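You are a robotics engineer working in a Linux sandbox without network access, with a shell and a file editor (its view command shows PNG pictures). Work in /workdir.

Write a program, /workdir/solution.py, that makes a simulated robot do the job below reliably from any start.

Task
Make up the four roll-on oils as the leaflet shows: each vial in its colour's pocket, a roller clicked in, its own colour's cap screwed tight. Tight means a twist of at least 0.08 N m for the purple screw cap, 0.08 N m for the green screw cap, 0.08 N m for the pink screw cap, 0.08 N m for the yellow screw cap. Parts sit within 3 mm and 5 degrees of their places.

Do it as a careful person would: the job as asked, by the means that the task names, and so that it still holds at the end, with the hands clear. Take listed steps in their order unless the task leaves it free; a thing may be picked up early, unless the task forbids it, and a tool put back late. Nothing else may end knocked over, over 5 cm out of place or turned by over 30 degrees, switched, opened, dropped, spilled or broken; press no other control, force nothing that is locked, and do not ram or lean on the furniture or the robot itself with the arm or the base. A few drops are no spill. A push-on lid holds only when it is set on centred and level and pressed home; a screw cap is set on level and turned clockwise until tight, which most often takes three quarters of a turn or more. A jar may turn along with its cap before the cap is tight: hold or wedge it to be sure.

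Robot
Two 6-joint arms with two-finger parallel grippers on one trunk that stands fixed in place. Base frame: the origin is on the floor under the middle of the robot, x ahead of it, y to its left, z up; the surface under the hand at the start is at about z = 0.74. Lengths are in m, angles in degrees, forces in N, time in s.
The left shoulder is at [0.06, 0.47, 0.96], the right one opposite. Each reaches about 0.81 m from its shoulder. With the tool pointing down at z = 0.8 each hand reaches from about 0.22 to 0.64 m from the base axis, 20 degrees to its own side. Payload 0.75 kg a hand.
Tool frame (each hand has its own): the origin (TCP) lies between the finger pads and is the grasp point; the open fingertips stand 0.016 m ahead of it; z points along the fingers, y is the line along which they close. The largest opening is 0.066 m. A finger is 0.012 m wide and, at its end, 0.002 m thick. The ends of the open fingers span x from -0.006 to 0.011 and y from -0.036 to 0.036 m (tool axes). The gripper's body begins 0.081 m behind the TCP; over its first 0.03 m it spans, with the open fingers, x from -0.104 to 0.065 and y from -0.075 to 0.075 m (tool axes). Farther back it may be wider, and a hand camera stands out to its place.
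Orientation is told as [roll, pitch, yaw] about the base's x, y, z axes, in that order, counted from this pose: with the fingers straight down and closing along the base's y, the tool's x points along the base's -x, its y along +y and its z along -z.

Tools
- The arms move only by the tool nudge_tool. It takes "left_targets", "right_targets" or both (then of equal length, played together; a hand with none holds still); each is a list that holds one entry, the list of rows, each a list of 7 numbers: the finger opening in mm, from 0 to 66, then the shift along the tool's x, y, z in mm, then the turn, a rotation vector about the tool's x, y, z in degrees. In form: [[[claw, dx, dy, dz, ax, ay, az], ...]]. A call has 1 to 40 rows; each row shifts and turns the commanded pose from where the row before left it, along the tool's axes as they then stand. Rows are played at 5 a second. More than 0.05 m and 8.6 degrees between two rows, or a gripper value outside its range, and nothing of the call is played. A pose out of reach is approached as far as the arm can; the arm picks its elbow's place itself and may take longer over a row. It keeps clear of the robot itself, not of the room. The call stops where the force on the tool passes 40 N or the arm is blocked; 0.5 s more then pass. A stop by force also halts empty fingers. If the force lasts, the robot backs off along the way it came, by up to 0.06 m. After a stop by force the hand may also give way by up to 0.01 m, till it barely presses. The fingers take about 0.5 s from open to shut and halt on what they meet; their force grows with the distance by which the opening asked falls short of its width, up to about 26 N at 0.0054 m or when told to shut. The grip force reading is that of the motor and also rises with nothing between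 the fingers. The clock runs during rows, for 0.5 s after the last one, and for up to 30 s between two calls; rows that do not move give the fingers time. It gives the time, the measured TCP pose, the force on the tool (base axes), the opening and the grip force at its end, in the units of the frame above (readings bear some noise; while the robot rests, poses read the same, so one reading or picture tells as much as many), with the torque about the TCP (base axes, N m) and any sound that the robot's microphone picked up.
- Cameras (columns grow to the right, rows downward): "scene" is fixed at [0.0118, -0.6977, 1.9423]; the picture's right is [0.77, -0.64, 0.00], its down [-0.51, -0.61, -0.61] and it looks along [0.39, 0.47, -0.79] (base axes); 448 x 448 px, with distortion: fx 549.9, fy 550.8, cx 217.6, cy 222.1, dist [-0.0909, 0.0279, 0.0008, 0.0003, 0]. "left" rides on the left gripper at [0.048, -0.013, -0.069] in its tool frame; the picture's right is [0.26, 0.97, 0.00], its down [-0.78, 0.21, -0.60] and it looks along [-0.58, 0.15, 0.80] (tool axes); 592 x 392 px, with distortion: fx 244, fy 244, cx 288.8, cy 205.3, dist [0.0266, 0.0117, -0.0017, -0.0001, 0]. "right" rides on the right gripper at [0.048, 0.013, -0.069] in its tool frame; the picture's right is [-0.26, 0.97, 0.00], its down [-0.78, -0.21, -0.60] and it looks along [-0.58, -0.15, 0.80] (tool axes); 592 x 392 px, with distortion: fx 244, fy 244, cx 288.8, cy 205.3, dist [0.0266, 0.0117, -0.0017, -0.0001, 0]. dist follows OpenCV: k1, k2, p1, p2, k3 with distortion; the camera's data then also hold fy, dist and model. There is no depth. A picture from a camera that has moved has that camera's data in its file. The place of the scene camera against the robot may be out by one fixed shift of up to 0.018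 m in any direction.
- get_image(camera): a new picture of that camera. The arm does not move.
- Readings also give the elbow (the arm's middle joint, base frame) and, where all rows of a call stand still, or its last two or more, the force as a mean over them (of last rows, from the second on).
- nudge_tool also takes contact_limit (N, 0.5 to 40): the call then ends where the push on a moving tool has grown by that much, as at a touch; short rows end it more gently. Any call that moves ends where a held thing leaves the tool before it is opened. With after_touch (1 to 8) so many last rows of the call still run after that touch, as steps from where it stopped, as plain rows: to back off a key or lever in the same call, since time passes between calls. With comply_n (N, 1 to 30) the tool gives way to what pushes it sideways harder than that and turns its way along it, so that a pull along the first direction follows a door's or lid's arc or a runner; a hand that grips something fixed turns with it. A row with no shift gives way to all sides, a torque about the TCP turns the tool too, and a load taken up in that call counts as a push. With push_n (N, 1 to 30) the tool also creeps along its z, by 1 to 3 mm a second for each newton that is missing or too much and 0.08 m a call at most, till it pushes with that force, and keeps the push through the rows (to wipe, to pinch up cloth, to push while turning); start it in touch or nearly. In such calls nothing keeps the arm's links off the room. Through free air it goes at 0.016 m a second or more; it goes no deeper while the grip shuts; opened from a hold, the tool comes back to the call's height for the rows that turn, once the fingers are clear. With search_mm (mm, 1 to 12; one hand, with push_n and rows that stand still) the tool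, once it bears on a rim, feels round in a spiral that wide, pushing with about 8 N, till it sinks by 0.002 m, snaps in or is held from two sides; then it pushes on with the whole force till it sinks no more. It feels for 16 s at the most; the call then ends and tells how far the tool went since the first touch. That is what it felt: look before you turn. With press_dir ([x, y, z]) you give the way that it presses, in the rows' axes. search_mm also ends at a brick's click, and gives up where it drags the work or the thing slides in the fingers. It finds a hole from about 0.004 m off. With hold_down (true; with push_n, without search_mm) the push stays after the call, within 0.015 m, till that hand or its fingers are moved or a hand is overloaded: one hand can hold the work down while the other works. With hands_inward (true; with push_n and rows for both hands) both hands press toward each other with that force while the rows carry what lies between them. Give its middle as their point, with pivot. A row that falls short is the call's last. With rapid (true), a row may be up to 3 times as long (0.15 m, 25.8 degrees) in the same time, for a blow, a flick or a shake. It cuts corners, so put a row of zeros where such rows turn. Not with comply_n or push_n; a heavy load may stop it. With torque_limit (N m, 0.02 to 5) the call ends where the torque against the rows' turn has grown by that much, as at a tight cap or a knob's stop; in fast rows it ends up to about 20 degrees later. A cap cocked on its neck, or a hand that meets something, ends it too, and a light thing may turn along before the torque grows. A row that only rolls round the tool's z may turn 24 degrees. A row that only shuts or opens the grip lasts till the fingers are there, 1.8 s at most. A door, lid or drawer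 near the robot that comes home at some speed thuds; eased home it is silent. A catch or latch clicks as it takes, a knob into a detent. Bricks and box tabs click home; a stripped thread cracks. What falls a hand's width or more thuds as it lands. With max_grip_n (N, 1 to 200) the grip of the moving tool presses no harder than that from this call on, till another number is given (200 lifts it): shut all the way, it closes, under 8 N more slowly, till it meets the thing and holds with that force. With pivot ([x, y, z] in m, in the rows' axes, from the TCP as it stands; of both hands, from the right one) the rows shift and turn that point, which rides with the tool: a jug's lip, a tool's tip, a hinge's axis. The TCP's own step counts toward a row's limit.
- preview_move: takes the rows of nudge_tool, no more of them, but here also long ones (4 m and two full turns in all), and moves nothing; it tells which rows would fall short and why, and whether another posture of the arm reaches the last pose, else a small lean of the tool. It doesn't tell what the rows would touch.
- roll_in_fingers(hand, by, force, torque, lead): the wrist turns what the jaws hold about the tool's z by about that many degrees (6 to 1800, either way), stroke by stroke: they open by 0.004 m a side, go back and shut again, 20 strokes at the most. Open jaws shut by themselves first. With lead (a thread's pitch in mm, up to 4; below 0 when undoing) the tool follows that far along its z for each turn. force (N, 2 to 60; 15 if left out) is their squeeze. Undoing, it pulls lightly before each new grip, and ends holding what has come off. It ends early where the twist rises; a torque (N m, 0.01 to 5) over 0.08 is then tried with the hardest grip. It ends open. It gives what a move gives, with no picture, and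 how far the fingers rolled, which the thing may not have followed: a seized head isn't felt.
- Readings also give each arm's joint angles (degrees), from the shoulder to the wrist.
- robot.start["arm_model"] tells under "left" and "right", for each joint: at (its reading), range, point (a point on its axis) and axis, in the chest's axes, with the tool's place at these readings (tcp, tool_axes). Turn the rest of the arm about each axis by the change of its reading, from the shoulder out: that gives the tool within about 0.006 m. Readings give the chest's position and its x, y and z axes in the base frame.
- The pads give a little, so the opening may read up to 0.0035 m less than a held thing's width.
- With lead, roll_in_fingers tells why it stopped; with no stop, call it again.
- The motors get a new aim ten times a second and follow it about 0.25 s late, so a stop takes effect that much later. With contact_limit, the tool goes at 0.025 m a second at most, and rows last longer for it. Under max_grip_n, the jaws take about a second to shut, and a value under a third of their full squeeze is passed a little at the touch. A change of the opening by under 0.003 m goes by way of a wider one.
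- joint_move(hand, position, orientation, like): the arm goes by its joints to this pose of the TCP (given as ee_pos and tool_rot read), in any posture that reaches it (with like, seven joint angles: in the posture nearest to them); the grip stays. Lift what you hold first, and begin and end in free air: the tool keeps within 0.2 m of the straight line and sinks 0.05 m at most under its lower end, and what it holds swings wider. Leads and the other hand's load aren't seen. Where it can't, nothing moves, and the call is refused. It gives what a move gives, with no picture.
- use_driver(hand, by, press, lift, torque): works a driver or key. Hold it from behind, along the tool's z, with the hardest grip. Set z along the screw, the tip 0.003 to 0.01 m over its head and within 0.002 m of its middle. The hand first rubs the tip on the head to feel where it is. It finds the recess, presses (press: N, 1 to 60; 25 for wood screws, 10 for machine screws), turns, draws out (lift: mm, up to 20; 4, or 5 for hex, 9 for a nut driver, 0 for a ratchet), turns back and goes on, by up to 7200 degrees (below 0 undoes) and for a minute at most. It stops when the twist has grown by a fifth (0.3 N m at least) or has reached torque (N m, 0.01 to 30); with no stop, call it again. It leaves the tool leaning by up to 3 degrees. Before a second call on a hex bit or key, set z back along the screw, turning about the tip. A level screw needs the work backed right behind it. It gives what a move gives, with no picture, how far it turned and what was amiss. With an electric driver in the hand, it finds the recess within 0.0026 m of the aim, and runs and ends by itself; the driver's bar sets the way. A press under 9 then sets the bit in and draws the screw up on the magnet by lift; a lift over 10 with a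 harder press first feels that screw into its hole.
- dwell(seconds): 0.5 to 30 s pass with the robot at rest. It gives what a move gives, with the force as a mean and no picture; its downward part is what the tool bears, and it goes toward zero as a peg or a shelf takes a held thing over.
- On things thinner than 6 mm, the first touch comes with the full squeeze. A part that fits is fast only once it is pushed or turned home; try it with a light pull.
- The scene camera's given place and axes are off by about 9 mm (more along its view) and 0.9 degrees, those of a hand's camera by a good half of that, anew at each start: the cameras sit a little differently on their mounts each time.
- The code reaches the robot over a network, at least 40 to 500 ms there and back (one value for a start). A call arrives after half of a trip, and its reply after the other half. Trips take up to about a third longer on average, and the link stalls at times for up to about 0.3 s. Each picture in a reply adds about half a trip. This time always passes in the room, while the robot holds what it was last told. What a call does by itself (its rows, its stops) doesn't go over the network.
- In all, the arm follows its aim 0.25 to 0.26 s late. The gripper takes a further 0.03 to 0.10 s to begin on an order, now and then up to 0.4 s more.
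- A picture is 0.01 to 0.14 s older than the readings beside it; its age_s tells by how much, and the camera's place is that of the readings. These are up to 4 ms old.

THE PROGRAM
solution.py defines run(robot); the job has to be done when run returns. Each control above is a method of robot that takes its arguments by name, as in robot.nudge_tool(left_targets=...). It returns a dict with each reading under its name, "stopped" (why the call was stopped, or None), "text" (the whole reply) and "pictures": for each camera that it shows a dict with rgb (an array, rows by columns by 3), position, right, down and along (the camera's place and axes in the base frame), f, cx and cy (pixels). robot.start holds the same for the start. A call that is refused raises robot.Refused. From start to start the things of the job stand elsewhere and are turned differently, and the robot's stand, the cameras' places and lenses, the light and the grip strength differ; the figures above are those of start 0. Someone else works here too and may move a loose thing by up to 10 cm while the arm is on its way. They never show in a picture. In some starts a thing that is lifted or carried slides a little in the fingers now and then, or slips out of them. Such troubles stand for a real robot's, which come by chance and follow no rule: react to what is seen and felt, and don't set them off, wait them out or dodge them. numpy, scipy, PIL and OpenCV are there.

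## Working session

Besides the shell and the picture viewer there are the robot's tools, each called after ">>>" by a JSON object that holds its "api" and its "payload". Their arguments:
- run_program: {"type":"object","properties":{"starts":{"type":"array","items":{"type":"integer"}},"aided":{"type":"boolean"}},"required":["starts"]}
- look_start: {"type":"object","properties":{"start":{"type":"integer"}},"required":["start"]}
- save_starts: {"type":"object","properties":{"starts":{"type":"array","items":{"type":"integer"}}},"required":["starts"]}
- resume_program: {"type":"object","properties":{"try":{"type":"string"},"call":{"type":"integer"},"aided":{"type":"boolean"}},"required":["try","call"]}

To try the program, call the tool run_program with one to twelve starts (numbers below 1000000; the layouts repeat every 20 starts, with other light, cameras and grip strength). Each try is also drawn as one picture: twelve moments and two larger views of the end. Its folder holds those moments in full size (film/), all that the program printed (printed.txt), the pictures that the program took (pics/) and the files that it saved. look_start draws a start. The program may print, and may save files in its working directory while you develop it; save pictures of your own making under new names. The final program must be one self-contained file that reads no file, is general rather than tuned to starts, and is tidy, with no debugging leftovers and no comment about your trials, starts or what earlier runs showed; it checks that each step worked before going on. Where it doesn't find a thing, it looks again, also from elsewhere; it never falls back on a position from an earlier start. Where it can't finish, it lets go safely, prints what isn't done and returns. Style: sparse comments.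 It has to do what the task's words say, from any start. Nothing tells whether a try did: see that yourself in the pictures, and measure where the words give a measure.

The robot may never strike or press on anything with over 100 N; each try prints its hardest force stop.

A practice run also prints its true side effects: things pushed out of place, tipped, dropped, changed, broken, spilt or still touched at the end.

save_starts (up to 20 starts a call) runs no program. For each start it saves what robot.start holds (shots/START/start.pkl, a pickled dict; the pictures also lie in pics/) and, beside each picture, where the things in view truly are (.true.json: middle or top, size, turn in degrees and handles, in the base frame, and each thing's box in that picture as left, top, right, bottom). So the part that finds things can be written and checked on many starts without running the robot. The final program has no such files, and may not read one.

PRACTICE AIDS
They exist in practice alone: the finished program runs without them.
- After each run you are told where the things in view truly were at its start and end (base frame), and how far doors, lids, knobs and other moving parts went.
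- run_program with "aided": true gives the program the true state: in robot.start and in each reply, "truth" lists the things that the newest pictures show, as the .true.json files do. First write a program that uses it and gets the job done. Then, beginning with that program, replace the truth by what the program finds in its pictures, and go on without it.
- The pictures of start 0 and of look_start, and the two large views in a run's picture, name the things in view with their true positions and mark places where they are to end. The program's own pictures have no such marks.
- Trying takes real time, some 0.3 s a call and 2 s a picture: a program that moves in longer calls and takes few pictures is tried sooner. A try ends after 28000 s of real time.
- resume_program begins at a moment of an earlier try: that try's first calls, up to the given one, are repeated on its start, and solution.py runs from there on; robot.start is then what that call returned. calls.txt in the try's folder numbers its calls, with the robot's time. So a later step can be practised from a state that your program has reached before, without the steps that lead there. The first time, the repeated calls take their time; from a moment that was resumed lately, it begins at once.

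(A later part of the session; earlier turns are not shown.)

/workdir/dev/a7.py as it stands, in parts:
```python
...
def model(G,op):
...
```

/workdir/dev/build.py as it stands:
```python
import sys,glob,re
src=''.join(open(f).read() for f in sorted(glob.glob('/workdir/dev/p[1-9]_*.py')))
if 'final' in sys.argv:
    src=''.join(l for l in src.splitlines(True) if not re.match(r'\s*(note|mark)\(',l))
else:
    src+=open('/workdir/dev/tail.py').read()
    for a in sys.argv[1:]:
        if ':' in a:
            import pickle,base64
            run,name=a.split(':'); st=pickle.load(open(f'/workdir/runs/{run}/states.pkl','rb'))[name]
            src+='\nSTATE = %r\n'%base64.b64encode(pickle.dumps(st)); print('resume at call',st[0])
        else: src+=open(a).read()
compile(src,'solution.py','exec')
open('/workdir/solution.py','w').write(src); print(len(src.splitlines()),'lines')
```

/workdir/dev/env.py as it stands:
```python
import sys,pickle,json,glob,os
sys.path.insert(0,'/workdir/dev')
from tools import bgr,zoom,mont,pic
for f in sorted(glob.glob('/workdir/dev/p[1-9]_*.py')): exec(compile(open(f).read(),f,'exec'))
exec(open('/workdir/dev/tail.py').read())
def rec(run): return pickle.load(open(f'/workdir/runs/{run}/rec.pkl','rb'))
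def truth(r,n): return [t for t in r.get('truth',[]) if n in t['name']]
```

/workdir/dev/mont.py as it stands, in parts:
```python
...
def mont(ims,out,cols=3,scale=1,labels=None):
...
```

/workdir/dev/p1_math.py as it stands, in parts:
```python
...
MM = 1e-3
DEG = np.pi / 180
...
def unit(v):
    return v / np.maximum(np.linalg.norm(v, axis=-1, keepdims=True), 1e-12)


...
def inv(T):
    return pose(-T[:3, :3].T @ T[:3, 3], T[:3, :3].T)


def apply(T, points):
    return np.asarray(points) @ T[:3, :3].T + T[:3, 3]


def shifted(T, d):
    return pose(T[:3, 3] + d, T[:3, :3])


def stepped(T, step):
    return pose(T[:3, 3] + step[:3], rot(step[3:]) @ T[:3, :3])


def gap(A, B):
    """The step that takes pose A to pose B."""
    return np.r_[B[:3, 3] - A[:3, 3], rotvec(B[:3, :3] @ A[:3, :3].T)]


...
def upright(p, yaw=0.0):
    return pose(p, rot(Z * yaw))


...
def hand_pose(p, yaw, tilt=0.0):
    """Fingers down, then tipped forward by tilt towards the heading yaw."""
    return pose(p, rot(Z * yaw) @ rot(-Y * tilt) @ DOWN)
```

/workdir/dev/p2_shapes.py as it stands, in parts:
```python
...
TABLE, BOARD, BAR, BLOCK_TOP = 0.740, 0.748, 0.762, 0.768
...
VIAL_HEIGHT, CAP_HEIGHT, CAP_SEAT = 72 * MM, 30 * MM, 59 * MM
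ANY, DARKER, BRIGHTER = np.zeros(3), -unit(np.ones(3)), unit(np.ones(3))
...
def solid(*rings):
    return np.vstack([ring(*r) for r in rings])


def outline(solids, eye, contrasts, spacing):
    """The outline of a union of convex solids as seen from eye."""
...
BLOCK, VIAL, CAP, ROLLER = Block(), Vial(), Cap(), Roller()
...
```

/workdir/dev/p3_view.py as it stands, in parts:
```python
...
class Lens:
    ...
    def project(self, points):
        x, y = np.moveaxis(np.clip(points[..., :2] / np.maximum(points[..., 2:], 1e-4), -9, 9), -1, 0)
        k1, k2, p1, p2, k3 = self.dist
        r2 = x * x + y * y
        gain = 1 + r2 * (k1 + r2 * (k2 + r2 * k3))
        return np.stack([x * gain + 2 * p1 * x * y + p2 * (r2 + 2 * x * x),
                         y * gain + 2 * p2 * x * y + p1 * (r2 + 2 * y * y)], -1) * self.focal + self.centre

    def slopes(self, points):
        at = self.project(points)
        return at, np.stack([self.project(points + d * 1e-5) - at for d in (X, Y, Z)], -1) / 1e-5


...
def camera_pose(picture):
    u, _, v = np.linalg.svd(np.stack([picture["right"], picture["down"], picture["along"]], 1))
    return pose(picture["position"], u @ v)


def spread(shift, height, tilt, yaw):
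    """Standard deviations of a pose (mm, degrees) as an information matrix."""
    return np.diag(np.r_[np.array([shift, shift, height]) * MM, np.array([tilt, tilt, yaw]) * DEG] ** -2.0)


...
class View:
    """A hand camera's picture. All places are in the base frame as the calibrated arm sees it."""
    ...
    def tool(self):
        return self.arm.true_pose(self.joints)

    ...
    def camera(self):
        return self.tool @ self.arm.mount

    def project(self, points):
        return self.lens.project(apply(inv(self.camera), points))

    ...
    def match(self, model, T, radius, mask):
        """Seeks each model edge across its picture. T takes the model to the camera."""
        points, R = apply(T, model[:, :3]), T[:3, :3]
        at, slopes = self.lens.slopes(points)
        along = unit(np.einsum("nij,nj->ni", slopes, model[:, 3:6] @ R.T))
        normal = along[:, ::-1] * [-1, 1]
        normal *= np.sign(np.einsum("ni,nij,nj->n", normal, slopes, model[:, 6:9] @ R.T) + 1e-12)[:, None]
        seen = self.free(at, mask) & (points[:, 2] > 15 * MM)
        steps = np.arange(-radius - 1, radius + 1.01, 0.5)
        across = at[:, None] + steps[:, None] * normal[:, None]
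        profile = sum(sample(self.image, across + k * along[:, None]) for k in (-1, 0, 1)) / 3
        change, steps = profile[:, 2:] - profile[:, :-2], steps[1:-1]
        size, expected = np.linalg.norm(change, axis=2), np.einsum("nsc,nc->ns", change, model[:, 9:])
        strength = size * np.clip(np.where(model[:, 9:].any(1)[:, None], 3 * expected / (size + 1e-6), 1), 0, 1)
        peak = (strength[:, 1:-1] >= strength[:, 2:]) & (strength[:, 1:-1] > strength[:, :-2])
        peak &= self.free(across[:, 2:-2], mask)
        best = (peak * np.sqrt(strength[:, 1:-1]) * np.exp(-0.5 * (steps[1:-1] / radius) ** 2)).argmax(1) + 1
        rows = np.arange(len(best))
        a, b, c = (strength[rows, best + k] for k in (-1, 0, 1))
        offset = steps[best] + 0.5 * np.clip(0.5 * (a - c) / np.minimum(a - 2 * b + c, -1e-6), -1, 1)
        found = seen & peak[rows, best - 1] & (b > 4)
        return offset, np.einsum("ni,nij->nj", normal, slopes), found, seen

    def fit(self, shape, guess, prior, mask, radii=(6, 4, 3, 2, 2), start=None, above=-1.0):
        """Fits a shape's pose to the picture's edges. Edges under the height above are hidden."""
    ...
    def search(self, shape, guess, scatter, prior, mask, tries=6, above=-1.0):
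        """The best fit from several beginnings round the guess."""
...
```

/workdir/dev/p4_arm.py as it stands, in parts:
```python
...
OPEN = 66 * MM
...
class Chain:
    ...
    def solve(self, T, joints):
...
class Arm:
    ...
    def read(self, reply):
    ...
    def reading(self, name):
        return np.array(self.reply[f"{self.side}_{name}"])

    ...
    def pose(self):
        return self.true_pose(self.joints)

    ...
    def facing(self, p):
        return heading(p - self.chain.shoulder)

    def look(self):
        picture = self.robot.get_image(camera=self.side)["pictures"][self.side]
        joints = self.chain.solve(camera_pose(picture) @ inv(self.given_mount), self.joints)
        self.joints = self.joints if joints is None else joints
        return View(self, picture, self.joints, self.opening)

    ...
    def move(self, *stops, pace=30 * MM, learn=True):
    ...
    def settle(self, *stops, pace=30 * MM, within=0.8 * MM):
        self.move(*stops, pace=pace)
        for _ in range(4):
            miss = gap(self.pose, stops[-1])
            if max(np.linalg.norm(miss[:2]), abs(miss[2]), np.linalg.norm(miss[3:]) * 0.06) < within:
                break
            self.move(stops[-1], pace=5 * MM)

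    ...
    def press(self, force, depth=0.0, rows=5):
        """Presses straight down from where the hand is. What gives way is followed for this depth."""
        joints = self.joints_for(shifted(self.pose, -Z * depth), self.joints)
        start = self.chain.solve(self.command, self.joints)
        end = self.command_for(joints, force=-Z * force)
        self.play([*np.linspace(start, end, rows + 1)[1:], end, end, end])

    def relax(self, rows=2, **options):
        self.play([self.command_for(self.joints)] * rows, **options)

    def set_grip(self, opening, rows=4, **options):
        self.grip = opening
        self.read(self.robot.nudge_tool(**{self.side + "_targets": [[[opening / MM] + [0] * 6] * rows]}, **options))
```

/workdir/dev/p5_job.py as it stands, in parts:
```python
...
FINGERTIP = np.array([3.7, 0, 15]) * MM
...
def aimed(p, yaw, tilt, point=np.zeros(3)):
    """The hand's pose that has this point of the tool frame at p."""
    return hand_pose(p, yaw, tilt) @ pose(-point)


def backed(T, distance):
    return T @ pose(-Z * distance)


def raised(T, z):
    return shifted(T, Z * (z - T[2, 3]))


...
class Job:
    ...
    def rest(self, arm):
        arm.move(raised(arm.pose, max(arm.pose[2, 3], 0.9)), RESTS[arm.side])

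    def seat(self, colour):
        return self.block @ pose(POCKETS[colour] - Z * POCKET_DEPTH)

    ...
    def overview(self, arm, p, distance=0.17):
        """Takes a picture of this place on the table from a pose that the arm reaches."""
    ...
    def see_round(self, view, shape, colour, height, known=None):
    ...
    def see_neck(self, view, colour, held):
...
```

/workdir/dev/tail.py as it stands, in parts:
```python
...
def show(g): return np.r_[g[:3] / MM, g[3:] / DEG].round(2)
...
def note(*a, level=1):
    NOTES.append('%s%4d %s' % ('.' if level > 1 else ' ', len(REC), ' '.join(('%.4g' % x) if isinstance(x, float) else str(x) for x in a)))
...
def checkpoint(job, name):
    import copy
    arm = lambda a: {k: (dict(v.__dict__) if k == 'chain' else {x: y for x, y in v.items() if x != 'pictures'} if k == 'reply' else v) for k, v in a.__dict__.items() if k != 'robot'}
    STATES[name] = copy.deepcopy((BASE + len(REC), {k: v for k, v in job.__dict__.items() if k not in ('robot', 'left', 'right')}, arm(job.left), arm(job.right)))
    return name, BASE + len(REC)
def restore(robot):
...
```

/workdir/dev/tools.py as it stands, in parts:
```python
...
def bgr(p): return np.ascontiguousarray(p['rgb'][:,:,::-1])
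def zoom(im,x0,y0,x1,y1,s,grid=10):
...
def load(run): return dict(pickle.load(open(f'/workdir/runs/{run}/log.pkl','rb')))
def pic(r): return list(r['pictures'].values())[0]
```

```bash
cd /workdir && cat > dev/d1.py <<'E'
from env import *
st,R=rec('015_start13')
for i in range(137,175):
    r=R[i][2]
    print(i+1,R[i][0],r.get('right_ee_pos'),[ (t['name'][:6],t['centre'],t['yaw'],t['tilt']) for t in r.get('truth',[]) if ('roller b' in t['name'] and t['centre'][2]>0.77) or 'laven' in t['name'] or 'slate' in t['name']])
import re
for i,(n,kw,r) in enumerate(R):
    for l in r['text'].split('\n'):
        if not re.match(r'(left|right|chest|time)',l): print(i+1,l)
E
cd dev && python3 d1.py | cut -c1-260; ls ../runs/015_start13; cat ../runs/015_start13/printed.txt
```

```text
138 get_image None [('slate ', [0.358, -0.066, 0.754], -154.0, 0), ('lavend', [0.434, -0.038, 0.788], -154.0, 0)]
139 nudge_tool [0.5331, -0.3918, 0.8952] [('slate ', [0.358, -0.066, 0.754], -154.0, 0), ('lavend', [0.434, -0.038, 0.788], -154.0, 0)]
140 get_image None [('slate ', [0.358, -0.066, 0.754], -154.0, 0), ('lavend', [0.434, -0.038, 0.788], -154.0, 0)]
141 nudge_tool [0.6001, -0.3275, 0.829] [('slate ', [0.358, -0.066, 0.754], -154.0, 0), ('lavend', [0.434, -0.038, 0.788], -154.0, 0)]
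142 get_image None [('slate ', [0.358, -0.066, 0.754], -154.0, 0), ('lavend', [0.434, -0.038, 0.788], -154.0, 0)]
143 nudge_tool [0.6053, -0.324, 0.8001] [('slate ', [0.358, -0.066, 0.754], -154.0, 0), ('lavend', [0.434, -0.038, 0.788], -154.0, 0)]
144 get_image None [('slate ', [0.358, -0.066, 0.754], -154.0, 0), ('lavend', [0.434, -0.038, 0.788], -154.0, 0)]
145 nudge_tool [0.607, -0.3253, 0.7811] [('slate ', [0.358, -0.066, 0.754], -154.0, 0), ('lavend', [0.434, -0.038, 0.788], -154.0, 0)]
146 nudge_tool [0.6066, -0.3254, 0.78] [('slate ', [0.358, -0.066, 0.754], -154.0, 0), ('lavend', [0.434, -0.038, 0.788], -154.0, 0)]
147 nudge_tool [0.6074, -0.3233, 0.7799] [('slate ', [0.358, -0.066, 0.754], -154.0, 0), ('lavend', [0.434, -0.038, 0.788], -154.0, 0)]
148 nudge_tool [0.6071, -0.3235, 0.78] [('slate ', [0.358, -0.066, 0.754], -154.0, 0), ('lavend', [0.434, -0.038, 0.788], -154.0, 0)]
149 nudge_tool [0.6061, -0.3237, 0.78] [('slate ', [0.358, -0.066, 0.754], -154.0, 0), ('lavend', [0.434, -0.038, 0.788], -154.0, 0)]
150 get_image None [('slate ', [0.358, -0.066, 0.754], -154.0, 0), ('lavend', [0.434, -0.038, 0.788], -154.0, 0)]
151 nudge_tool [0.6069, -0.3237, 0.7801] [('slate ', [0.358, -0.066, 0.754], -154.0, 0), ('lavend', [0.434, -0.038, 0.788], -154.0, 0)]
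152 nudge_tool [0.6065, -0.3239, 0.7977] [('slate ', [0.358, -0.066, 0.754], -154.0, 0), ('lavend', [0.434, -0.038, 0.788], -154.0, 0), ('roller', [0.605, -0.322, 0.783], -97.0, 4)]
153 get_image None [('slate ', [0.358, -0.066, 0.754], -154.0, 0), ('lavend', [0.434, -0.038, 0.788], -154.0, 0), ('roller', [0.605, -0.322, 0.783], -97.0, 4)]
154 nudge_tool [0.6053, -0.3235, 0.8822] [('slate ', [0.358, -0.066, 0.754], -154.0, 0), ('lavend', [0.434, -0.038, 0.788], -154.0, 0), ('roller', [0.604, -0.322, 0.867], -97.0, 4)]
155 nudge_tool [0.4323, -0.047, 0.8905] [('slate ', [0.358, -0.066, 0.754], -154.0, 0), ('lavend', [0.434, -0.038, 0.788], -154.0, 0), ('roller', [0.432, -0.044, 0.875], -64.0, 7)]
156 get_image None [('slate ', [0.358, -0.066, 0.754], -154.0, 0), ('lavend', [0.434, -0.038, 0.788], -154.0, 0), ('roller', [0.432, -0.044, 0.875], -64.0, 7)]
157 nudge_tool [0.4287, -0.043, 0.8648] [('slate ', [0.358, -0.066, 0.754], -154.0, 0), ('lavend', [0.434, -0.038, 0.788], -154.0, 0), ('roller', [0.429, -0.04, 0.85], -64.0, 11)]
158 get_image None [('slate ', [0.358, -0.066, 0.754], -154.0, 0), ('lavend', [0.434, -0.038, 0.788], -154.0, 0), ('roller', [0.429, -0.04, 0.85], -64.0, 11)]
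159 nudge_tool [0.4283, -0.0445, 0.8573] [('slate ', [0.358, -0.066, 0.754], -154.0, 0), ('lavend', [0.434, -0.038, 0.788], -154.0, 0), ('roller', [0.429, -0.04, 0.843], -65.0, 16)]
160 get_image None [('slate ', [0.358, -0.066, 0.754], -154.0, 0), ('lavend', [0.434, -0.038, 0.788], -154.0, 0), ('roller', [0.429, -0.04, 0.843], -65.0, 16)]
161 nudge_tool [0.4283, -0.0448, 0.847] [('slate ', [0.358, -0.066, 0.754], -154.0, 0), ('lavend', [0.434, -0.039, 0.789], -154.0, 2), ('roller', [0.43, -0.04, 0.833], -65.0, 19)]
162 get_image None [('slate ', [0.358, -0.066, 0.754], -154.0, 0), ('lavend', [0.434, -0.039, 0.789], -154.0, 2), ('roller', [0.43, -0.04, 0.833], -65.0, 19)]
163 nudge_tool [0.428, -0.0447, 0.8461] [('slate ', [0.358, -0.066, 0.754], -154.0, 0), ('lavend', [0.433, -0.039, 0.789], -154.0, 3), ('roller', [0.43, -0.04, 0.832], -65.0, 19)]
164 get_image None [('slate ', [0.358, -0.066, 0.754], -154.0, 0), ('lavend', [0.433, -0.039, 0.789], -154.0, 3), ('roller', [0.43, -0.04, 0.832], -65.0, 19)]
165 nudge_tool [0.4258, -0.0447, 0.8421] [('slate ', [0.358, -0.066, 0.754], -154.0, 0), ('lavend', [0.432, -0.039, 0.789], -154.0, 5), ('roller', [0.427, -0.041, 0.828], -65.0, 19)]
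166 get_image None [('slate ', [0.358, -0.066, 0.754], -154.0, 0), ('lavend', [0.432, -0.039, 0.789], -154.0, 5), ('roller', [0.427, -0.041, 0.828], -65.0, 19)]
167 nudge_tool [0.4258, -0.0442, 0.8414] [('slate ', [0.358, -0.066, 0.754], -154.0, 0), ('lavend', [0.432, -0.039, 0.789], -154.0, 5), ('roller', [0.427, -0.04, 0.828], -65.0, 19)]
168 get_image None [('slate ', [0.358, -0.066, 0.754], -154.0, 0), ('lavend', [0.432, -0.039, 0.789], -154.0, 5), ('roller', [0.427, -0.04, 0.828], -65.0, 19)]
169 nudge_tool [0.4259, -0.0438, 0.8413] [('slate ', [0.358, -0.066, 0.754], -154.0, 0), ('lavend', [0.432, -0.039, 0.789], -154.0, 5), ('roller', [0.427, -0.039, 0.828], -65.0, 19)]
170 get_image None [('slate ', [0.358, -0.066, 0.754], -154.0, 0), ('lavend', [0.432, -0.039, 0.789], -154.0, 5), ('roller', [0.427, -0.039, 0.828], -65.0, 19)]
171 nudge_tool [0.4269, -0.0432, 0.842] [('slate ', [0.358, -0.066, 0.754], -154.0, 0), ('lavend', [0.433, -0.038, 0.789], -154.0, 3), ('roller', [0.429, -0.039, 0.828], -65.0, 19)]
172 nudge_tool [0.4268, -0.0431, 0.8421] [('slate ', [0.358, -0.066, 0.754], -154.0, 0), ('lavend', [0.435, -0.038, 0.788], -154.0, 0), ('roller', [0.435, -0.038, 0.828], -77.0, 0)]
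173 nudge_tool [0.4258, -0.044, 0.8662] [('slate ', [0.358, -0.066, 0.754], -154.0, 0), ('lavend', [0.435, -0.038, 0.788], -154.0, 0), ('roller', [0.435, -0.038, 0.828], -77.0, 0)]
174 get_image None [('slate ', [0.358, -0.066, 0.754], -154.0, 0), ('lavend', [0.435, -0.038, 0.788], -154.0, 0), ('roller', [0.435, -0.038, 0.828], -77.0, 0)]
175 nudge_tool [0.4256, -0.0435, 0.889] [('slate ', [0.358, -0.066, 0.754], -154.0, 0), ('lavend', [0.435, -0.038, 0.788], -154.0, 0), ('roller', [0.435, -0.038, 0.828], -77.0, 0)]
5 taken
7 taken
12 taken
14 taken
16 taken
18 taken
36 taken
39 taken
41 taken
43 taken
45 taken
49 taken
51 taken
53 taken
55 taken
57 taken
60 taken
63 taken
65 taken
67 taken
75 taken
77 taken
79 taken
81 taken
83 taken
86 taken
89 taken
91 taken
93 taken
101 taken
103 taken
105 taken
107 taken
109 taken
112 taken
115 taken
117 taken
119 taken
123 taken
125 taken
127 taken
129 taken
131 taken
134 taken
138 taken
140 taken
142 taken
144 taken
150 taken
153 taken
156 taken
158 taken
160 taken
162 taken
164 taken
166 taken
168 taken
170 taken
174 taken
calls.txt
film
film.png
marks.pkl
notes.txt
pics
printed.txt
rec.pkl
solution.py
states.pkl
```

```bash
cd /workdir && cat > dev/d2.py <<'E'
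from env import *
st,R=rec('015_start13')
ims=[]
for i in (144,150,153,156,174):
    p=pic(R[i-1][2]); im=bgr(p)
    ims.append(zoom(im,240,110,340,230,4))
mont(ims,'/workdir/my/a.png',3,1)
E
cd dev && python3 d2.py
```

```text
(no output)
```

View /workdir/my/a.png

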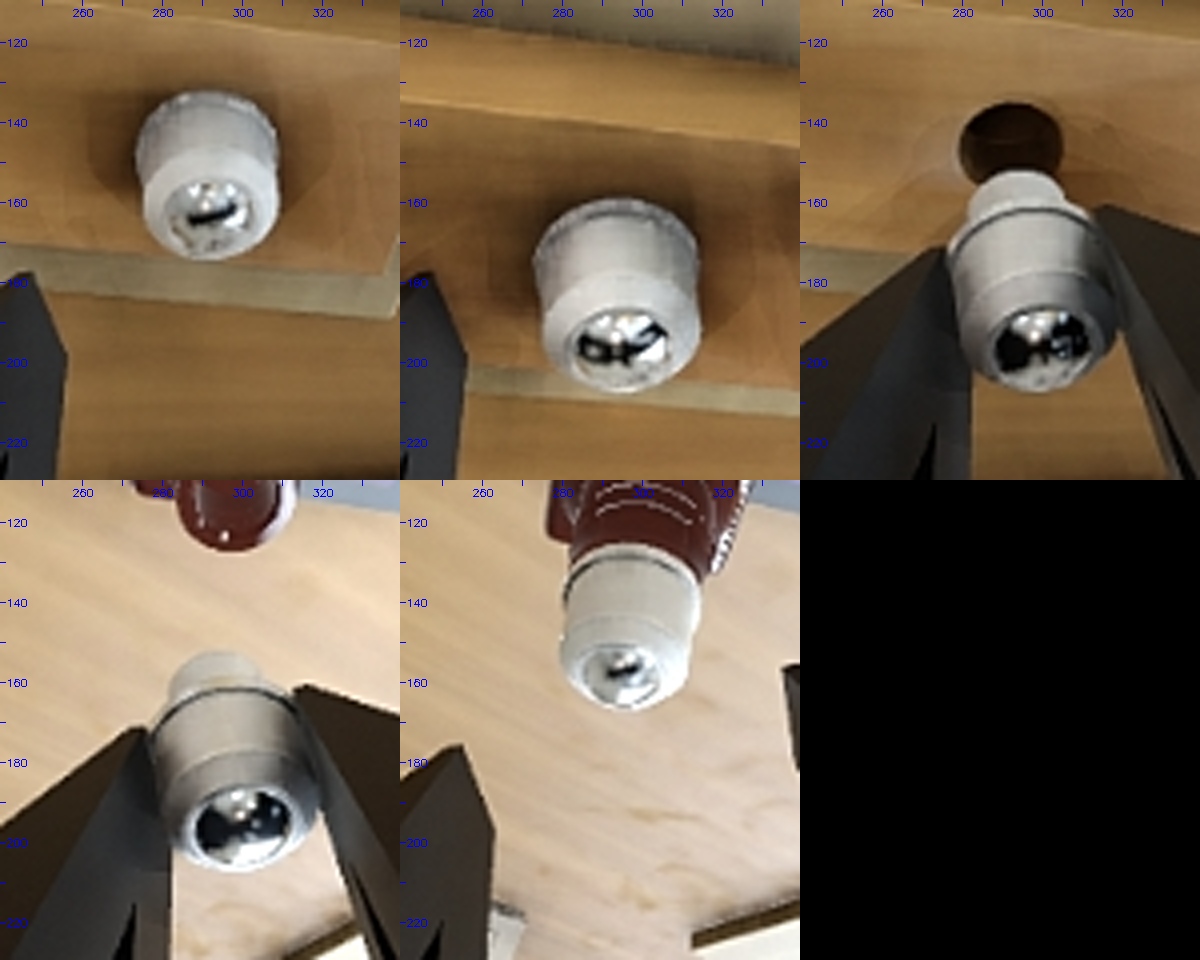

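```bash
cd /workdir && cat > dev/x4.py <<'E'

def tr(arm, name):
    return [(t['name'][:9], t['centre'], t['yaw'], t['tilt']) for t in arm.reply.get('truth', []) if name in t['name'] and t['centre'][2] > 0.768]
def extra(arm):
    return [l for l in arm.reply['text'].split('\n') if not l.startswith(('left', 'right', 'chest', 'time'))]
def experiment(robot):
    self = restore(robot)
    arm, left = self.right, self.left
    view = self.overview(arm, np.array([0.58, -0.39, BAR]), 0.14)
    roller = self.see_round(view, ROLLER, "white", BAR)
    def grasp():
        return aimed(apply(roller, Z * 3.5 * MM), arm.facing(roller[:3, 3]), 10 * DEG, FINGERTIP)
    arm.grip = 36 * MM
    for back in (0.05, 0.02):
        arm.move(backed(grasp(), back))
        roller = self.see_round(arm.look(), ROLLER, "white", BAR, roller)
    arm.settle(grasp(), pace=5 * MM)
    held = inv(arm.pose) @ upright(roller[:3, 3], arm.facing(roller[:3, 3]))
    arm.look()
    arm.set_grip(0, 6)
    arm.look()
    arm.move(shifted(arm.pose, Z * 0.02), pace=5 * MM)
    arm.look()
    note(tr(arm, 'roller b'))
    arm.move(raised(arm.pose, 0.95))
    p = np.array([0.42, 0.05, 0.95])
    arm.move(upright(p, 45 * DEG) @ inv(held))
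    arm.look()
    note(tr(arm, 'roller b'))
    left.grip = OPEN
    for tilt, d in ((54, 0.06), (54, 0.035), (70, 0.035)):
        left.move(backed(hand_pose(p - Z * 0.005, -70 * DEG, tilt * DEG), 0.12))
        T = hand_pose(p, -70 * DEG, tilt * DEG)
        left.move(shifted(T, -(T @ left.mount)[:3, 2] * d))
        left.look()
        left.move(backed(hand_pose(p - Z * 0.005, -70 * DEG, tilt * DEG), 0.12))
    self.rest(left)
    note('checkpoint', checkpoint(self, 'held'))
    colour = 'purple'
    neck = apply(self.seat(colour), Z * VIAL_HEIGHT)
    def over(height):
        return upright(neck + Z * height, arm.facing(neck)) @ inv(held)
    for height in (0.045, 0.02, 0.013):
        arm.move(over(height), pace=25 * MM if height > 0.04 else 6 * MM)
        view = arm.look()
        neck = self.see_neck(view, colour, [(ROLLER, view.tool @ held)])
        note("over", height, show(gap(over(height), arm.pose)), tr(arm, 'roller b'), tr(arm, 'laven'))
    arm.move(over(0.002), pace=2 * MM, learn=False)
    note("in", show(gap(over(0), arm.pose)), arm.reading("contact_force"), tr(arm, 'roller b'), tr(arm, 'laven'), extra(arm))
    arm.look()
    for force in (8, 14, 20, 26, 32, 37):
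        arm.press(force)
        note("press", force, show(gap(over(0), arm.pose)), arm.reading("mean force"), tr(arm, 'roller b'), tr(arm, 'laven'), extra(arm))
        arm.look()
    arm.relax()
    arm.set_grip(30 * MM)
    arm.move(shifted(arm.pose, Z * 0.025), pace=8 * MM, learn=False)
    arm.look()
    note(tr(arm, 'roller b'), tr(arm, 'laven'))
E
python3 dev/build.py dev/x4.py 015_start13:vials; sed -n 136,139p runs/015_start13/calls.txt | cut -c1-150
```

```text
resume at call 138
1174 lines
136 262.4 s nudge_tool
137 266.2 s nudge_tool
138 266.3 s get_image
139 271.4 s nudge_tool
```

>>> {"api": "resume_program", "payload": {"try": "015_start13", "call": 138, "aided": true}}

```text
start 13: the program ran to its end; ended at 285 s after 13 calls; force stops 0; side effects: rollon roller0 is still touched; picture: runs/016_start13/film.png
truly, at the start (base frame, m): slate filling block middle [0.562, -0.074, 0.754], turned -84.0 degrees; lavender oil vial middle [0.607, 0.193, 0.784], turned -99.0 degrees; mint oil vial middle [0.542, 0.294, 0.784], turned -99.0 degrees; rose oil vial middle [0.621, 0.282, 0.784], turned -99.0 degrees; lemon oil vial middle [0.528, 0.205, 0.784], turned -99.0 degrees; roller ball middle [0.606, -0.323, 0.764], turned -97.0 degrees; purple screw cap middle [0.514, -0.413, 0.763], turned -97.0 degrees; roller ball middle [0.599, -0.372, 0.764], turned -97.0 degrees; green screw cap middle [0.527, -0.31, 0.763], turned -97.0 degrees; roller ball middle [0.593, -0.422, 0.764], turned -97.0 degrees; pink screw cap middle [0.507, -0.464, 0.763], turned -97.0 degrees; roller ball middle [0.587, -0.471, 0.764], turned -97.0 degrees; yellow screw cap middle [0.52, -0.361, 0.763], turned -97.0 degrees; roller board middle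 [0.547, -0.391, 0.751], turned -97.0 degrees
truly, at the end (base frame, m): slate filling block middle [0.359, -0.066, 0.754], turned -155.0 degrees; lavender oil vial middle [0.435, -0.038, 0.788], turned -155.0 degrees; mint oil vial middle [0.387, -0.061, 0.788], turned -155.0 degrees; rose oil vial middle [0.338, -0.085, 0.788], turned -155.0 degrees; lemon oil vial middle [0.289, -0.108, 0.788], turned -154.0 degrees; roller ball middle [0.603, -0.323, 0.933], turned -97.0 degrees; purple screw cap middle [0.514, -0.413, 0.763], turned -97.0 degrees; roller ball middle [0.599, -0.372, 0.764], turned -97.0 degrees; green screw cap middle [0.526, -0.31, 0.763], turned -97.0 degrees; roller ball middle [0.593, -0.422, 0.764], turned -97.0 degrees; pink screw cap middle [0.507, -0.465, 0.763], turned -97.0 degrees; roller ball middle [0.587, -0.471, 0.764], turned -97.0 degrees; yellow screw cap middle [0.52, -0.361, 0.763], turned -97.0 degrees; roller board middle [0.547, -0.391, 0.751], turned -97.0 degrees; roll-on set leaflet middle [0.776, -0.131, 0.873], turned -86.0 degrees; oil bottle board middle [0.564, 0.245, 0.744], turned -99.0 degrees
t):
  File "solution.py", line 1106, in run
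    (globals().get('experiment') or _run)(Recorder(robot))
    ~~~~~~~~~~~~~~~~~~~~~~~~~~~~~~~~~~~~~^^^^^^^^^^^^^^^^^
  File "solution.py", line 1140, in experiment
    arm.move(upright(p, 45 * DEG) @ inv(held))
    ~~~~~~~~^^^^^^^^^^^^^^^^^^^^^^^^^^^^^^^^^^
  File "solution.py", line 646, in move
    path = self.path(stops, pace)
  File "solution.py", line 642, in path
    path.append(self.joints_for(T, path[-1]))
                ~~~~~~~~~~~~~~~^^^^^^^^^^^^^
  File "solution.py", line 545, in joints_for
    raise Trouble(f"the {self.side} arm cannot reach {np.round(T[:3, 3], 3)}")
<run_path>.Trouble: the right arm cannot reach [ 0.45 -0.    0.97]
```

```bash
cd /workdir && sed -i 's/p = np.array(\[0.42, 0.05, 0.95\])/p = np.array([0.38, -0.06, 0.94])/' dev/x4.py && python3 dev/build.py dev/x4.py 015_start13:vials
```

```text
resume at call 138
1174 lines
```

>>> {"api": "resume_program", "payload": {"try": "015_start13", "call": 138, "aided": true}}

```text
start 13: the program ran to its end; ended at 347 s after 52 calls; force stops 0; side effects: none; picture: runs/017_start13/film.png
truly, at the start (base frame, m): slate filling block middle [0.562, -0.074, 0.754], turned -84.0 degrees; lavender oil vial middle [0.607, 0.193, 0.784], turned -99.0 degrees; mint oil vial middle [0.542, 0.294, 0.784], turned -99.0 degrees; rose oil vial middle [0.621, 0.282, 0.784], turned -99.0 degrees; lemon oil vial middle [0.528, 0.205, 0.784], turned -99.0 degrees; roller ball middle [0.606, -0.323, 0.764], turned -97.0 degrees; purple screw cap middle [0.514, -0.413, 0.763], turned -97.0 degrees; roller ball middle [0.599, -0.372, 0.764], turned -97.0 degrees; green screw cap middle [0.527, -0.31, 0.763], turned -97.0 degrees; roller ball middle [0.593, -0.422, 0.764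], turned -97.0 degrees; pink screw cap middle [0.507, -0.464, 0.763], turned -97.0 degrees; roller ball middle [0.587, -0.471, 0.764], turned -97.0 degrees; yellow screw cap middle [0.52, -0.361, 0.763], turned -97.0 degrees; roller board middle [0.547, -0.391, 0.751], turned -97.0 degrees
truly, at the end (base frame, m): slate filling block middle [0.359, -0.066, 0.754], turned -155.0 degrees; lavender oil vial middle [0.436, -0.038, 0.788], turned -155.0 degrees; mint oil vial middle [0.387, -0.061, 0.788], turned -155.0 degrees; rose oil vial middle [0.338, -0.085, 0.788], turned -155.0 degrees; lemon oil vial middle [0.289, -0.108, 0.788], turned -154.0 degrees; roller ball middle [0.436, -0.038, 0.827], turned -71.0 degrees; purple screw cap middle [0.514, -0.413, 0.763], turned -97.0 degrees; roller ball middle [0.599, -0.372, 0.764], turned -97.0 degrees; green screw cap middle [0.527, -0.31, 0.763], turned -97.0 degrees; roller ball middle [0.593, -0.422, 0.764], turned -97.0 degrees; pink screw cap middle [0.507, -0.464, 0.763], turned -97.0 degrees; roller ball middle [0.587, -0.471, 0.764], turned -97.0 degrees; yellow screw cap middle [0.52, -0.361, 0.763], turned -97.0 degrees; oil bottle board middle [0.564, 0.245, 0.744], turned -99.0 degrees; roll-on set leaflet middle [0.776, -0.131, 0.873], turned -86.0 degrees; roller board middle [0.547, -0.391, 0.751], turned -97.0 degrees
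```

```bash
cd /workdir && grep -v '^\.' runs/017_start13/notes.txt | cut -c1-260
```

```text
    2    round white [ 584.   -478.    770.16] 65 65 [ 1.27 -1.5   1.06  0.01 -0.05 -0.02]
    2    round white [ 592.   -430.    770.16] 59 59 [ 1.18 -0.53  0.96  0.14 -0.1   0.  ]
    2    round white [ 600.   -382.    770.16] 66 66 [ 1.41  0.71  0.3  -0.02 -0.02 -0.01]
    2    round white [ 608.   -332.    770.16] 64 64 [ 1.39  0.21  0.03  0.02 -0.02  0.01]
    2    round white [ 678.   -356.    770.16] 30 66 [ 7.88  0.27  0.02  0.09  0.03 -0.  ]
    2    round white [ 516.   -306.    770.16] 10 31 [ 0.77  1.95  0.67  0.12  0.27 -0.  ]
    2    round white [ 510.   -350.    770.16] 12 15 [-5.34 -0.8  -0.02 -0.01 -0.01 -0.04]
    2    round white [ 544.   -488.    770.16] 19 59 [ 4.49 -1.28  1.56 -0.07 -0.06  0.01]
    4    round white [ 609.41 -331.78  762.  ] 59 59 [-1.69  0.84  0.69 -0.02  0.    0.03]
    6    round white [ 607.94 -330.91  762.  ] 64 66 [-0.22  0.29  0.76  0.32 -0.08  0.01]
   12 [('roller ba', [0.606, -0.322, 0.783], -97.0, 0)]
   15 [('roller ba', [0.373, -0.055, 0.942], -74.0, 0)]
   28 checkpoint ('held', 166)
   30   block 0 57 62 [-0.47  1.61  0.5   0.03  0.41 -0.09]
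   30    calibrate right miss [-0.66 -0.28 -0.67] sd [2.16 0.82 0.77] [1.19 0.89 0.74] offsets [ 0.    0.18 -0.07 -2.48 -0.46 -1.07]
   30   neck 63 94 [ 0.19  0.34 -0.25  0.05  0.03  0.73]
   30 over 0.045 [-0.54 -0.72  1.97 -0.13 -0.42 -0.16] [('roller ba', [0.436, -0.039, 0.872], -71.0, 0)] [('lavender ', [0.435, -0.038, 0.788], -155.0, 0)]
   32   block 0 56 56 [-0.55  0.02 -0.42  0.2  -0.26 -0.05]
   32    calibrate right miss [ 0.79 -0.39  0.43] sd [0.98 0.59 0.54] [0.91 0.74 0.58] offsets [ 0.    0.16 -0.06 -2.42 -0.18 -1.1 ]
   32   neck 62 93 [ 0.42  0.44 -0.18 -0.11 -0.01  0.32]
   32 over 0.02 [ 0.42  1.21 -1.14 -0.05  0.06 -0.07] [('roller ba', [0.436, -0.037, 0.844], -71.0, 0)] [('lavender ', [0.435, -0.038, 0.788], -155.0, 0)]
   34   block 0 54 54 [ 0.18 -0.33 -0.36  0.03 -0.14  0.05]
   34    calibrate right miss [ 0.8  -0.08  0.43] sd [0.7  0.47 0.4 ] [0.94 0.7  0.6 ] offsets [ 0.    0.13 -0.04 -2.33 -0.07 -1.11]
   34   neck 73 88 [ 0.37  0.31 -0.03 -0.14  0.07  0.01]
   34 over 0.013 [ 0.7   1.02 -0.76  0.12  0.17 -0.06] [('roller ba', [0.437, -0.037, 0.838], -71.0, 0)] [('lavender ', [0.435, -0.038, 0.788], -155.0, 0)]
   35 in [ 0.94  0.85  2.69  0.11 -0.13  0.06] [1.2 1.8 1.5] [('roller ba', [0.437, -0.037, 0.828], -71.0, 0)] [('lavender ', [0.436, -0.038, 0.788], -155.0, 1)] []
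   37 press 8 [ 0.06  0.44  1.39 -0.19  0.15  0.15] [-2.53 -2.15  3.36] [('roller ba', [0.436, -0.038, 0.827], -71.0, 0)] [('lavender ', [0.436, -0.038, 0.788], -155.0, 0)] ['heard: snap']
   39 press 14 [ 0.17  0.64  1.3  -0.25  0.08  0.23] [-2.94 -3.1  10.53] [('roller ba', [0.436, -0.038, 0.826], -71.0, 0)] [('lavender ', [0.436, -0.038, 0.788], -155.0, 0)] []
   41 press 20 [ 0.17  0.75  1.21 -0.32  0.    0.21] [-2.55 -2.81 17.3 ] [('roller ba', [0.436, -0.038, 0.826], -71.0, 0)] [('lavender ', [0.436, -0.038, 0.788], -155.0, 0)] []
   43 press 26 [ 0.16  0.86  0.01 -0.25 -0.06  0.23] [ 0.55  0.51 22.67] [('roller ba', [0.436, -0.038, 0.826], -71.0, 0)] [('lavender ', [0.436, -0.038, 0.788], -155.0, 0)] []
   45 press 32 [-0.05  0.68 -1.46 -0.38 -0.2   0.4 ] [-0.63 -0.62 29.72] [('roller ba', [0.436, -0.038, 0.826], -71.0, 0)] [('lavender ', [0.436, -0.038, 0.788], -155.0, 0)] []
   47 press 37 [-0.04  0.79 -1.55 -0.45 -0.27  0.39] [ 0.16 -0.4  38.5 ] [('roller ba', [0.436, -0.038, 0.826], -71.0, 0)] [('lavender ', [0.436, -0.038, 0.788], -155.0, 0)] []
   52 [('roller ba', [0.436, -0.038, 0.827], -71.0, 0)] [('lavender ', [0.436, -0.038, 0.788], -155.0, 0)]
```

```bash
cd /workdir && cat > dev/d2.py <<'E'
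from env import *
st,R=rec('017_start13')
ims=[]
for i,(n,kw,r) in enumerate(R):
    if n=='get_image' and kw['camera']=='left':
        p=pic(r); im=bgr(p); print(i+1)
        ims.append(zoom(im,240,150,340,270,4))
mont(ims,'/workdir/my/a.png',3,1)
print([k for k in R[36][2] if not k.startswith(('left','right'))], R[36][2]['text'][-200:])
E
cd dev && python3 d2.py
```

```text
18
22
26
['stopped', 'text', 'time', 'chest position', 'chest axes', 'heard', 'truth', 'pictures'] .2822, 1.1314]
right joints allow a turn about the tool's z of: [170.0, -170.0]
chest position: [0.0, 0.0002, 0.9598]
chest axes: [[1.0, 0.0, 0.0001], [0.0, 1.0, 0.0], [-0.0001, 0.0, 1.0]]
heard: snap
```

View /workdir/my/a.png

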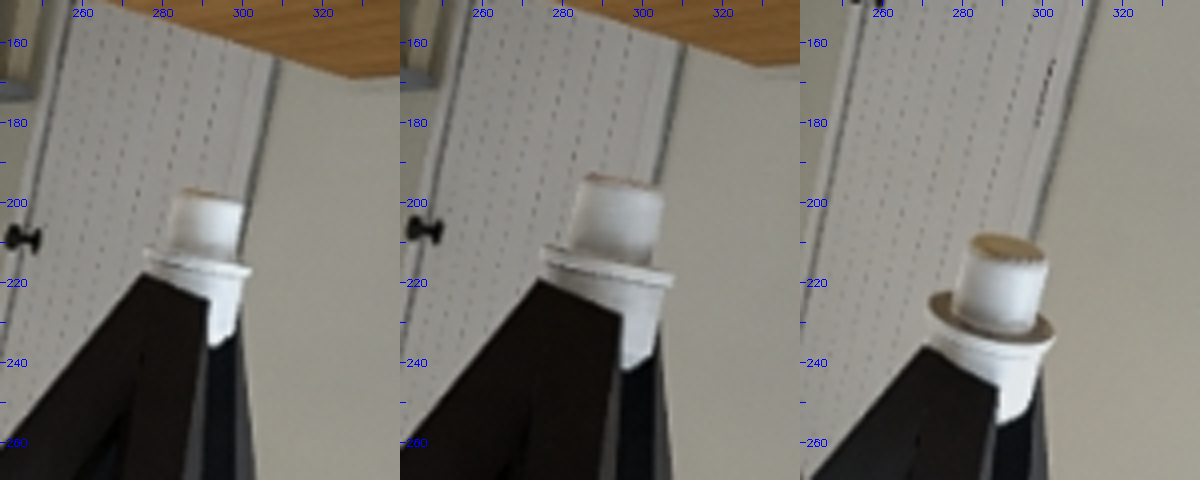

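```bash
cd /workdir && cat > dev/shapefit.py <<'E'
from env import *
from scipy.spatial import cKDTree
import base64
def job_of(run,name):
    global STATE
    st=pickle.load(open(f'/workdir/runs/{run}/states.pkl','rb'))[name]
    import env
    env.STATE=base64.b64encode(pickle.dumps(st))
    return env.restore(None)
def view_of(job,R,i):
    """call number i (1-based) is a get_image"""
    n,kw,r=R[i-1]; arm=getattr(job,kw['camera'])
    k=i-2
    while k>=0 and R[k][0]=='get_image': k-=1
    arm.read(R[k][2])
    p=pic(r); j=arm.chain.solve(camera_pose(p)@inv(arm.given_mount),arm.joints)
    return View(arm,p,j,arm.opening)
def draw(v,items,box,s=5,mask=None):
    x0,y0,x1,y1=[int(a) for a in box]; x0=max(x0,0); y0=max(y0,0)
    o=np.clip(v.image[:,:,::-1],0,255).astype(np.uint8).copy()
    if mask is not None: o[(mask > 0) & (cv2.erode(mask, np.ones((3, 3))) == 0)] = (255, 255, 0)
    o=cv2.resize(o[y0:y1,x0:x1],None,fx=s,fy=s,interpolation=cv2.INTER_CUBIC)
    for sh,T in items:
        for q in v.project(apply(T,sh.edges(apply(inv(T),v.camera[:3,3]))[:,:3])):
            cv2.circle(o,tuple(((q-[x0,y0]+.5)*s-.5).round().astype(int).tolist()),1,(255,0,0),-1)
    return o
def shapefit(V,p,D,prior_sd,iters=5):
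    """D: list of [view, guess, pose, prior, mask, above]"""
    p0=p.copy(); n=len(p)
    for it in range(iters):
        E=[]
        for d in D:
            v,G,T,prior,mask,above=d; f=v.fit(V(p),G,prior,mask,(3,2,2),start=T,above=above); d[2]=T=f.pose
            cam=v.camera; model=V(p).edges(apply(inv(T),cam[:3,3])); model=model[apply(T,model[:,:3])[:,2]>above]; Tc=inv(cam)@T
            off,sl,found,seen=v.match(model,Tc,2,mask)
            at,slp=v.lens.slopes(apply(Tc,model[:,:3])); al=unit(np.einsum('nij,nj->ni',slp,model[:,3:6]@Tc[:3,:3].T)); nr=al[:,::-1]*[-1,1]
            nr*=np.sign(np.einsum('ni,nij,nj->n',nr,slp,sl))[:,None]
            E.append(((at+off[:,None]*nr)[found],nr[found],cam))
        def res1(pp,i,st):
            v,G,T=D[i][:3]; e,nr,cam=E[i]; T=stepped(T,st*np.r_[[MM]*3,[DEG]*3])
            m=V(pp,.2).edges(apply(inv(T),cam[:3,3])); q=v.lens.project(apply(inv(cam)@T,m[:,:3]))
            j=cKDTree(q).query(e)[1]; return ((e-q[j])*nr).sum(1)
        H=np.diag(prior_sd**-2.)*0.25; g=H@(p0-p)
        for i in range(len(D)):
            r=res1(p,i,np.zeros(6)); w=1/(1+(r/.4)**2)
            J=np.stack([(res1(p+e[:n]*.1,i,e[n:]*.1)-res1(p-e[:n]*.1,i,-e[n:]*.1))/.2 for e in np.eye(n+6)],1)
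            J=np.clip(J,-5,5)
            S=np.r_[[MM]*3,[DEG]*3]; P=D[i][3]*np.outer(S,S)*0.25
            h=J.T@(J*w[:,None]); h[n:,n:]+=P; b=-J.T@(w*r); b[n:]+=P@(gap(D[i][2],D[i][1])/S)
            k=np.linalg.solve(h[n:,n:],np.c_[h[n:,:n],b[n:]])
            H+=h[:n,:n]-h[:n,n:]@k[:,:n]; g+=b[:n]-h[:n,n:]@k[:,n]
        p=p+np.clip(np.linalg.solve(H,g),-.6,.6); print(p)
    return p
E
cat > dev/d3.py <<'E'
from shapefit import *
job=job_of('017_start13','held'); st,R=rec('017_start13')
print([(i+1,kw['camera']) for i,(n,kw,r) in enumerate(R) if n=='get_image'])
class V:
    size=4*MM
    def __init__(s,p,sp=0.7):
        s.p=p; s.sp=sp
        rp,lp,ch,rf,hf,rb,hb,rc,hc,rr=p
        s.solids=[solid((rp-ch,-lp),(rp,-lp+ch),(rp,0)),solid((rf,0),(rf,hf)),solid((rb,hf),(rb,hb),(rc,hc)),solid((rr,hc),(rr*.75,hc+(14-hc)*.55),(1.2,13.9))]
    def edges(s,eye):
        return outline(s.solids,eye,(ANY,ANY,ANY,ANY),s.sp*MM)
p=np.array([4.85,9,.4,7.7,1.3,6.9,8,5.2,11.5,4.])
D=[]
bar=upright([0.6077,-0.3306,BAR])
v=view_of(job,R,9); print(v.opening)
held=inv(view_of(job,R,[i+1 for i,(n,kw,r) in enumerate(R) if n=='get_image'][3]).tool)@bar
ims=[]
for i,(n,kw,r) in enumerate(R):
    if n!='get_image' or i+1>35 or i<3: continue
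    v=view_of(job,R,i+1)
    if kw['camera']=='left':
        # right hand pose
        G=upright([0.38,-0.06,0.94]); m=(v.image.max(2)<70).astype(np.uint8); m=cv2.dilate(m,np.ones((5,5)))
        c={18:(291.5,214.5),22:(291.5,216),26:(287.5,228)}[i+1]
        d=np.linalg.norm(G[:3,3]-v.camera[:3,3]); ray=unit(np.r_[(np.array(c)-v.lens.centre)/v.lens.focal,1])
        G=upright(apply(v.camera,ray*d)); prior=spread(10,10,5,1); above=-1
    elif v.opening>0.02: G=bar; m=v.mask(); prior=spread(3,3,1,1); above=BAR-0.002
    else: G=v.tool@held; m=v.mask(); prior=spread(3,3,2,1); above=-1 if i>11 else BAR-0.001
    f=v.search(V(p),G,spread(1,1,1,1),prior,m,8,above)
    if i+1!=11: D.append([v,G,f.pose,prior,m,above])
    print(i+1,f.hits,f.seen,show(gap(G,f.pose)))
p=shapefit(V,p,D,np.array([.5,.3,.3,.15,.5,.5,2,1,2,.1]),6)
for v,G,T,prior,m,above in D:
    f=v.fit(V(p),G,prior,m,(3,2,2),start=T,above=above); print(f.hits,f.seen,show(gap(G,f.pose))); c=v.project(f.pose[:3,3])
    ims.append(draw(v,[(V(p),f.pose)],(c[0]-30,c[1]-30,c[0]+30,c[1]+45),5,m))
mont(ims[:12],'/workdir/my/a.png',4,1)
E
cd dev && python3 d3.py
```

```text
[(2, 'right'), (4, 'right'), (6, 'right'), (8, 'right'), (10, 'right'), (12, 'right'), (15, 'right'), (18, 'left'), (22, 'left'), (26, 'left'), (30, 'right'), (32, 'right'), (34, 'right'), (36, 'right'), (38, 'right'), (40, 'right'), (42, 'right'), (44, 'right'), (46, 'right'), (48, 'right'), (52, 'right')]Traceback (most recent call last):
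  File "/workdir/dev/d3.py", line 15, in <module>
    v=view_of(job,R,9); print(v.opening)
  File "/workdir/dev/shapefit.py", line 12, in view_of
    n,kw,r=R[i-1]; arm=getattr(job,kw['camera'])
                                   ~~^^^^^^^^^^
KeyError: 'camera'
```

View /workdir/my/a.png

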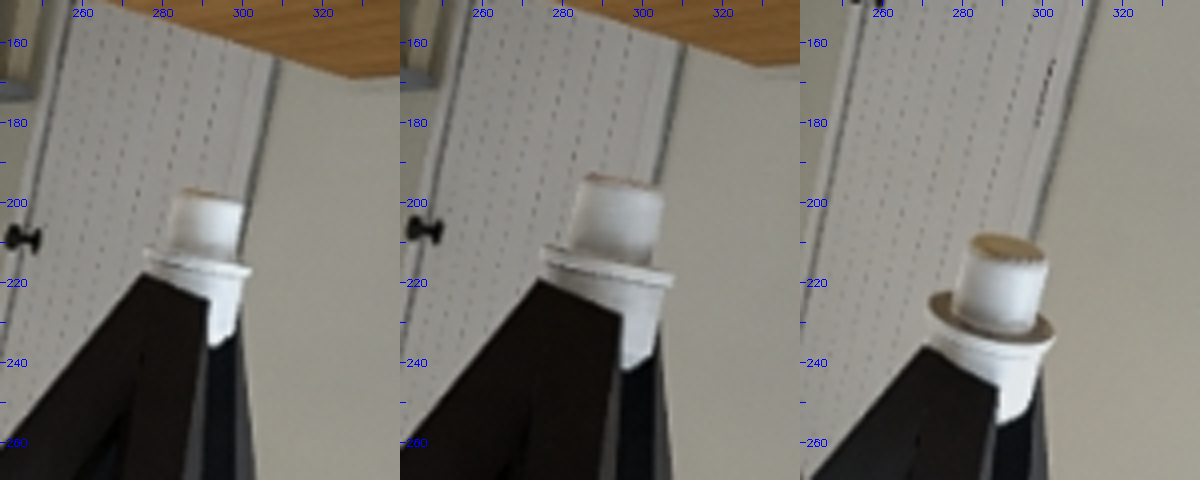

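```bash
cd /workdir/dev && sed -i '/^v=view_of(job,R,9)/d; s/if i+1!=11: D.append/if True: D.append/; s/above=-1 if i>11 else/above=-1 if i>10 else/' d3.py && python3 d3.py
```

```text
[(2, 'right'), (4, 'right'), (6, 'right'), (8, 'right'), (10, 'right'), (12, 'right'), (15, 'right'), (18, 'left'), (22, 'left'), (26, 'left'), (30, 'right'), (32, 'right'), (34, 'right'), (36, 'right'), (38, 'right'), (40, 'right'), (42, 'right'), (44, 'right'), (46, 'right'), (48, 'right'), (52, 'right')]
4 63 73 [-0.14 -0.36  1.97 -0.2   0.03  0.06]
6 59 75 [-0.16 -0.14  1.58 -0.25 -0.05 -0.01]
8 63 77 [ 0.85  0.15 -0.17 -0.23 -0.16 -0.04]
10 18 32 [-1.67 -0.49  0.    1.    0.11  0.01]
12 42 47 [ 4.09  0.16 -5.39  1.54 -1.35 -0.05]
15 41 53 [ 3.68  2.3  -6.26  1.41  2.09 -0.05]
18 83 90 [ 2.54 -6.57  0.3  -1.62  0.51 -0.  ]
22 92 93 [ 1.7  -2.45 -0.33 -1.55  0.68  0.03]
26 75 90 [ 2.03 -2.88  1.25 -2.53 -1.79  0.16]
30 34 53 [ 3.45  2.09 -6.05  0.15  1.35 -0.01]
32 38 54 [ 3.45  2.24 -6.11 -0.06  1.8  -0.  ]
34 38 53 [ 2.94  1.71 -5.19  1.35  1.48 -0.05]
[ 4.87  9.05  0.43  7.63  1.21  6.91  8.23  4.95 11.77  4.  ]
[ 4.88  9.01  0.37  7.56  1.24  6.87  8.29  4.68 11.95  4.  ]
[ 4.86  8.99  0.43  7.52  1.18  6.84  8.22  4.47 12.05  4.  ]
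[ 4.85  8.92  0.39  7.46  1.24  6.79  8.09  4.16 12.25  4.  ]
[ 4.86  8.9   0.4   7.44  1.28  6.78  8.07  4.15 12.2   3.97]
[ 4.86  8.9   0.45  7.42  1.3   6.78  8.07  4.16 12.18  3.98]
71 77 [-1.02 -0.44  3.83  0.15  0.63  0.06]
65 75 [-1.89 -0.27  4.32 -0.08  0.04  0.  ]
64 77 [-1.04 -0.05  2.13  0.06 -0.07 -0.01]
25 29 [ 2.   -0.11 -2.83  0.46  0.03  0.01]
45 48 [ 2.41 -0.05 -3.04  1.61 -1.84  0.  ]
44 54 [ 2.54  1.42 -4.33  0.98  1.32  0.01]
79 87 [ 1.94 -5.47  0.25 -1.89  0.42 -0.01]
83 89 [ 0.96 -1.18 -0.34 -2.4   0.24  0.04]
70 87 [ 1.39 -1.78  0.81 -1.21 -0.77 -0.07]
47 56 [ 2.57  1.4  -4.44 -0.32  1.22  0.06]
44 56 [ 2.7   1.59 -4.73 -0.34  1.63  0.05]
45 55 [ 2.23  1.25 -4.01  0.52  0.97  0.11]
```

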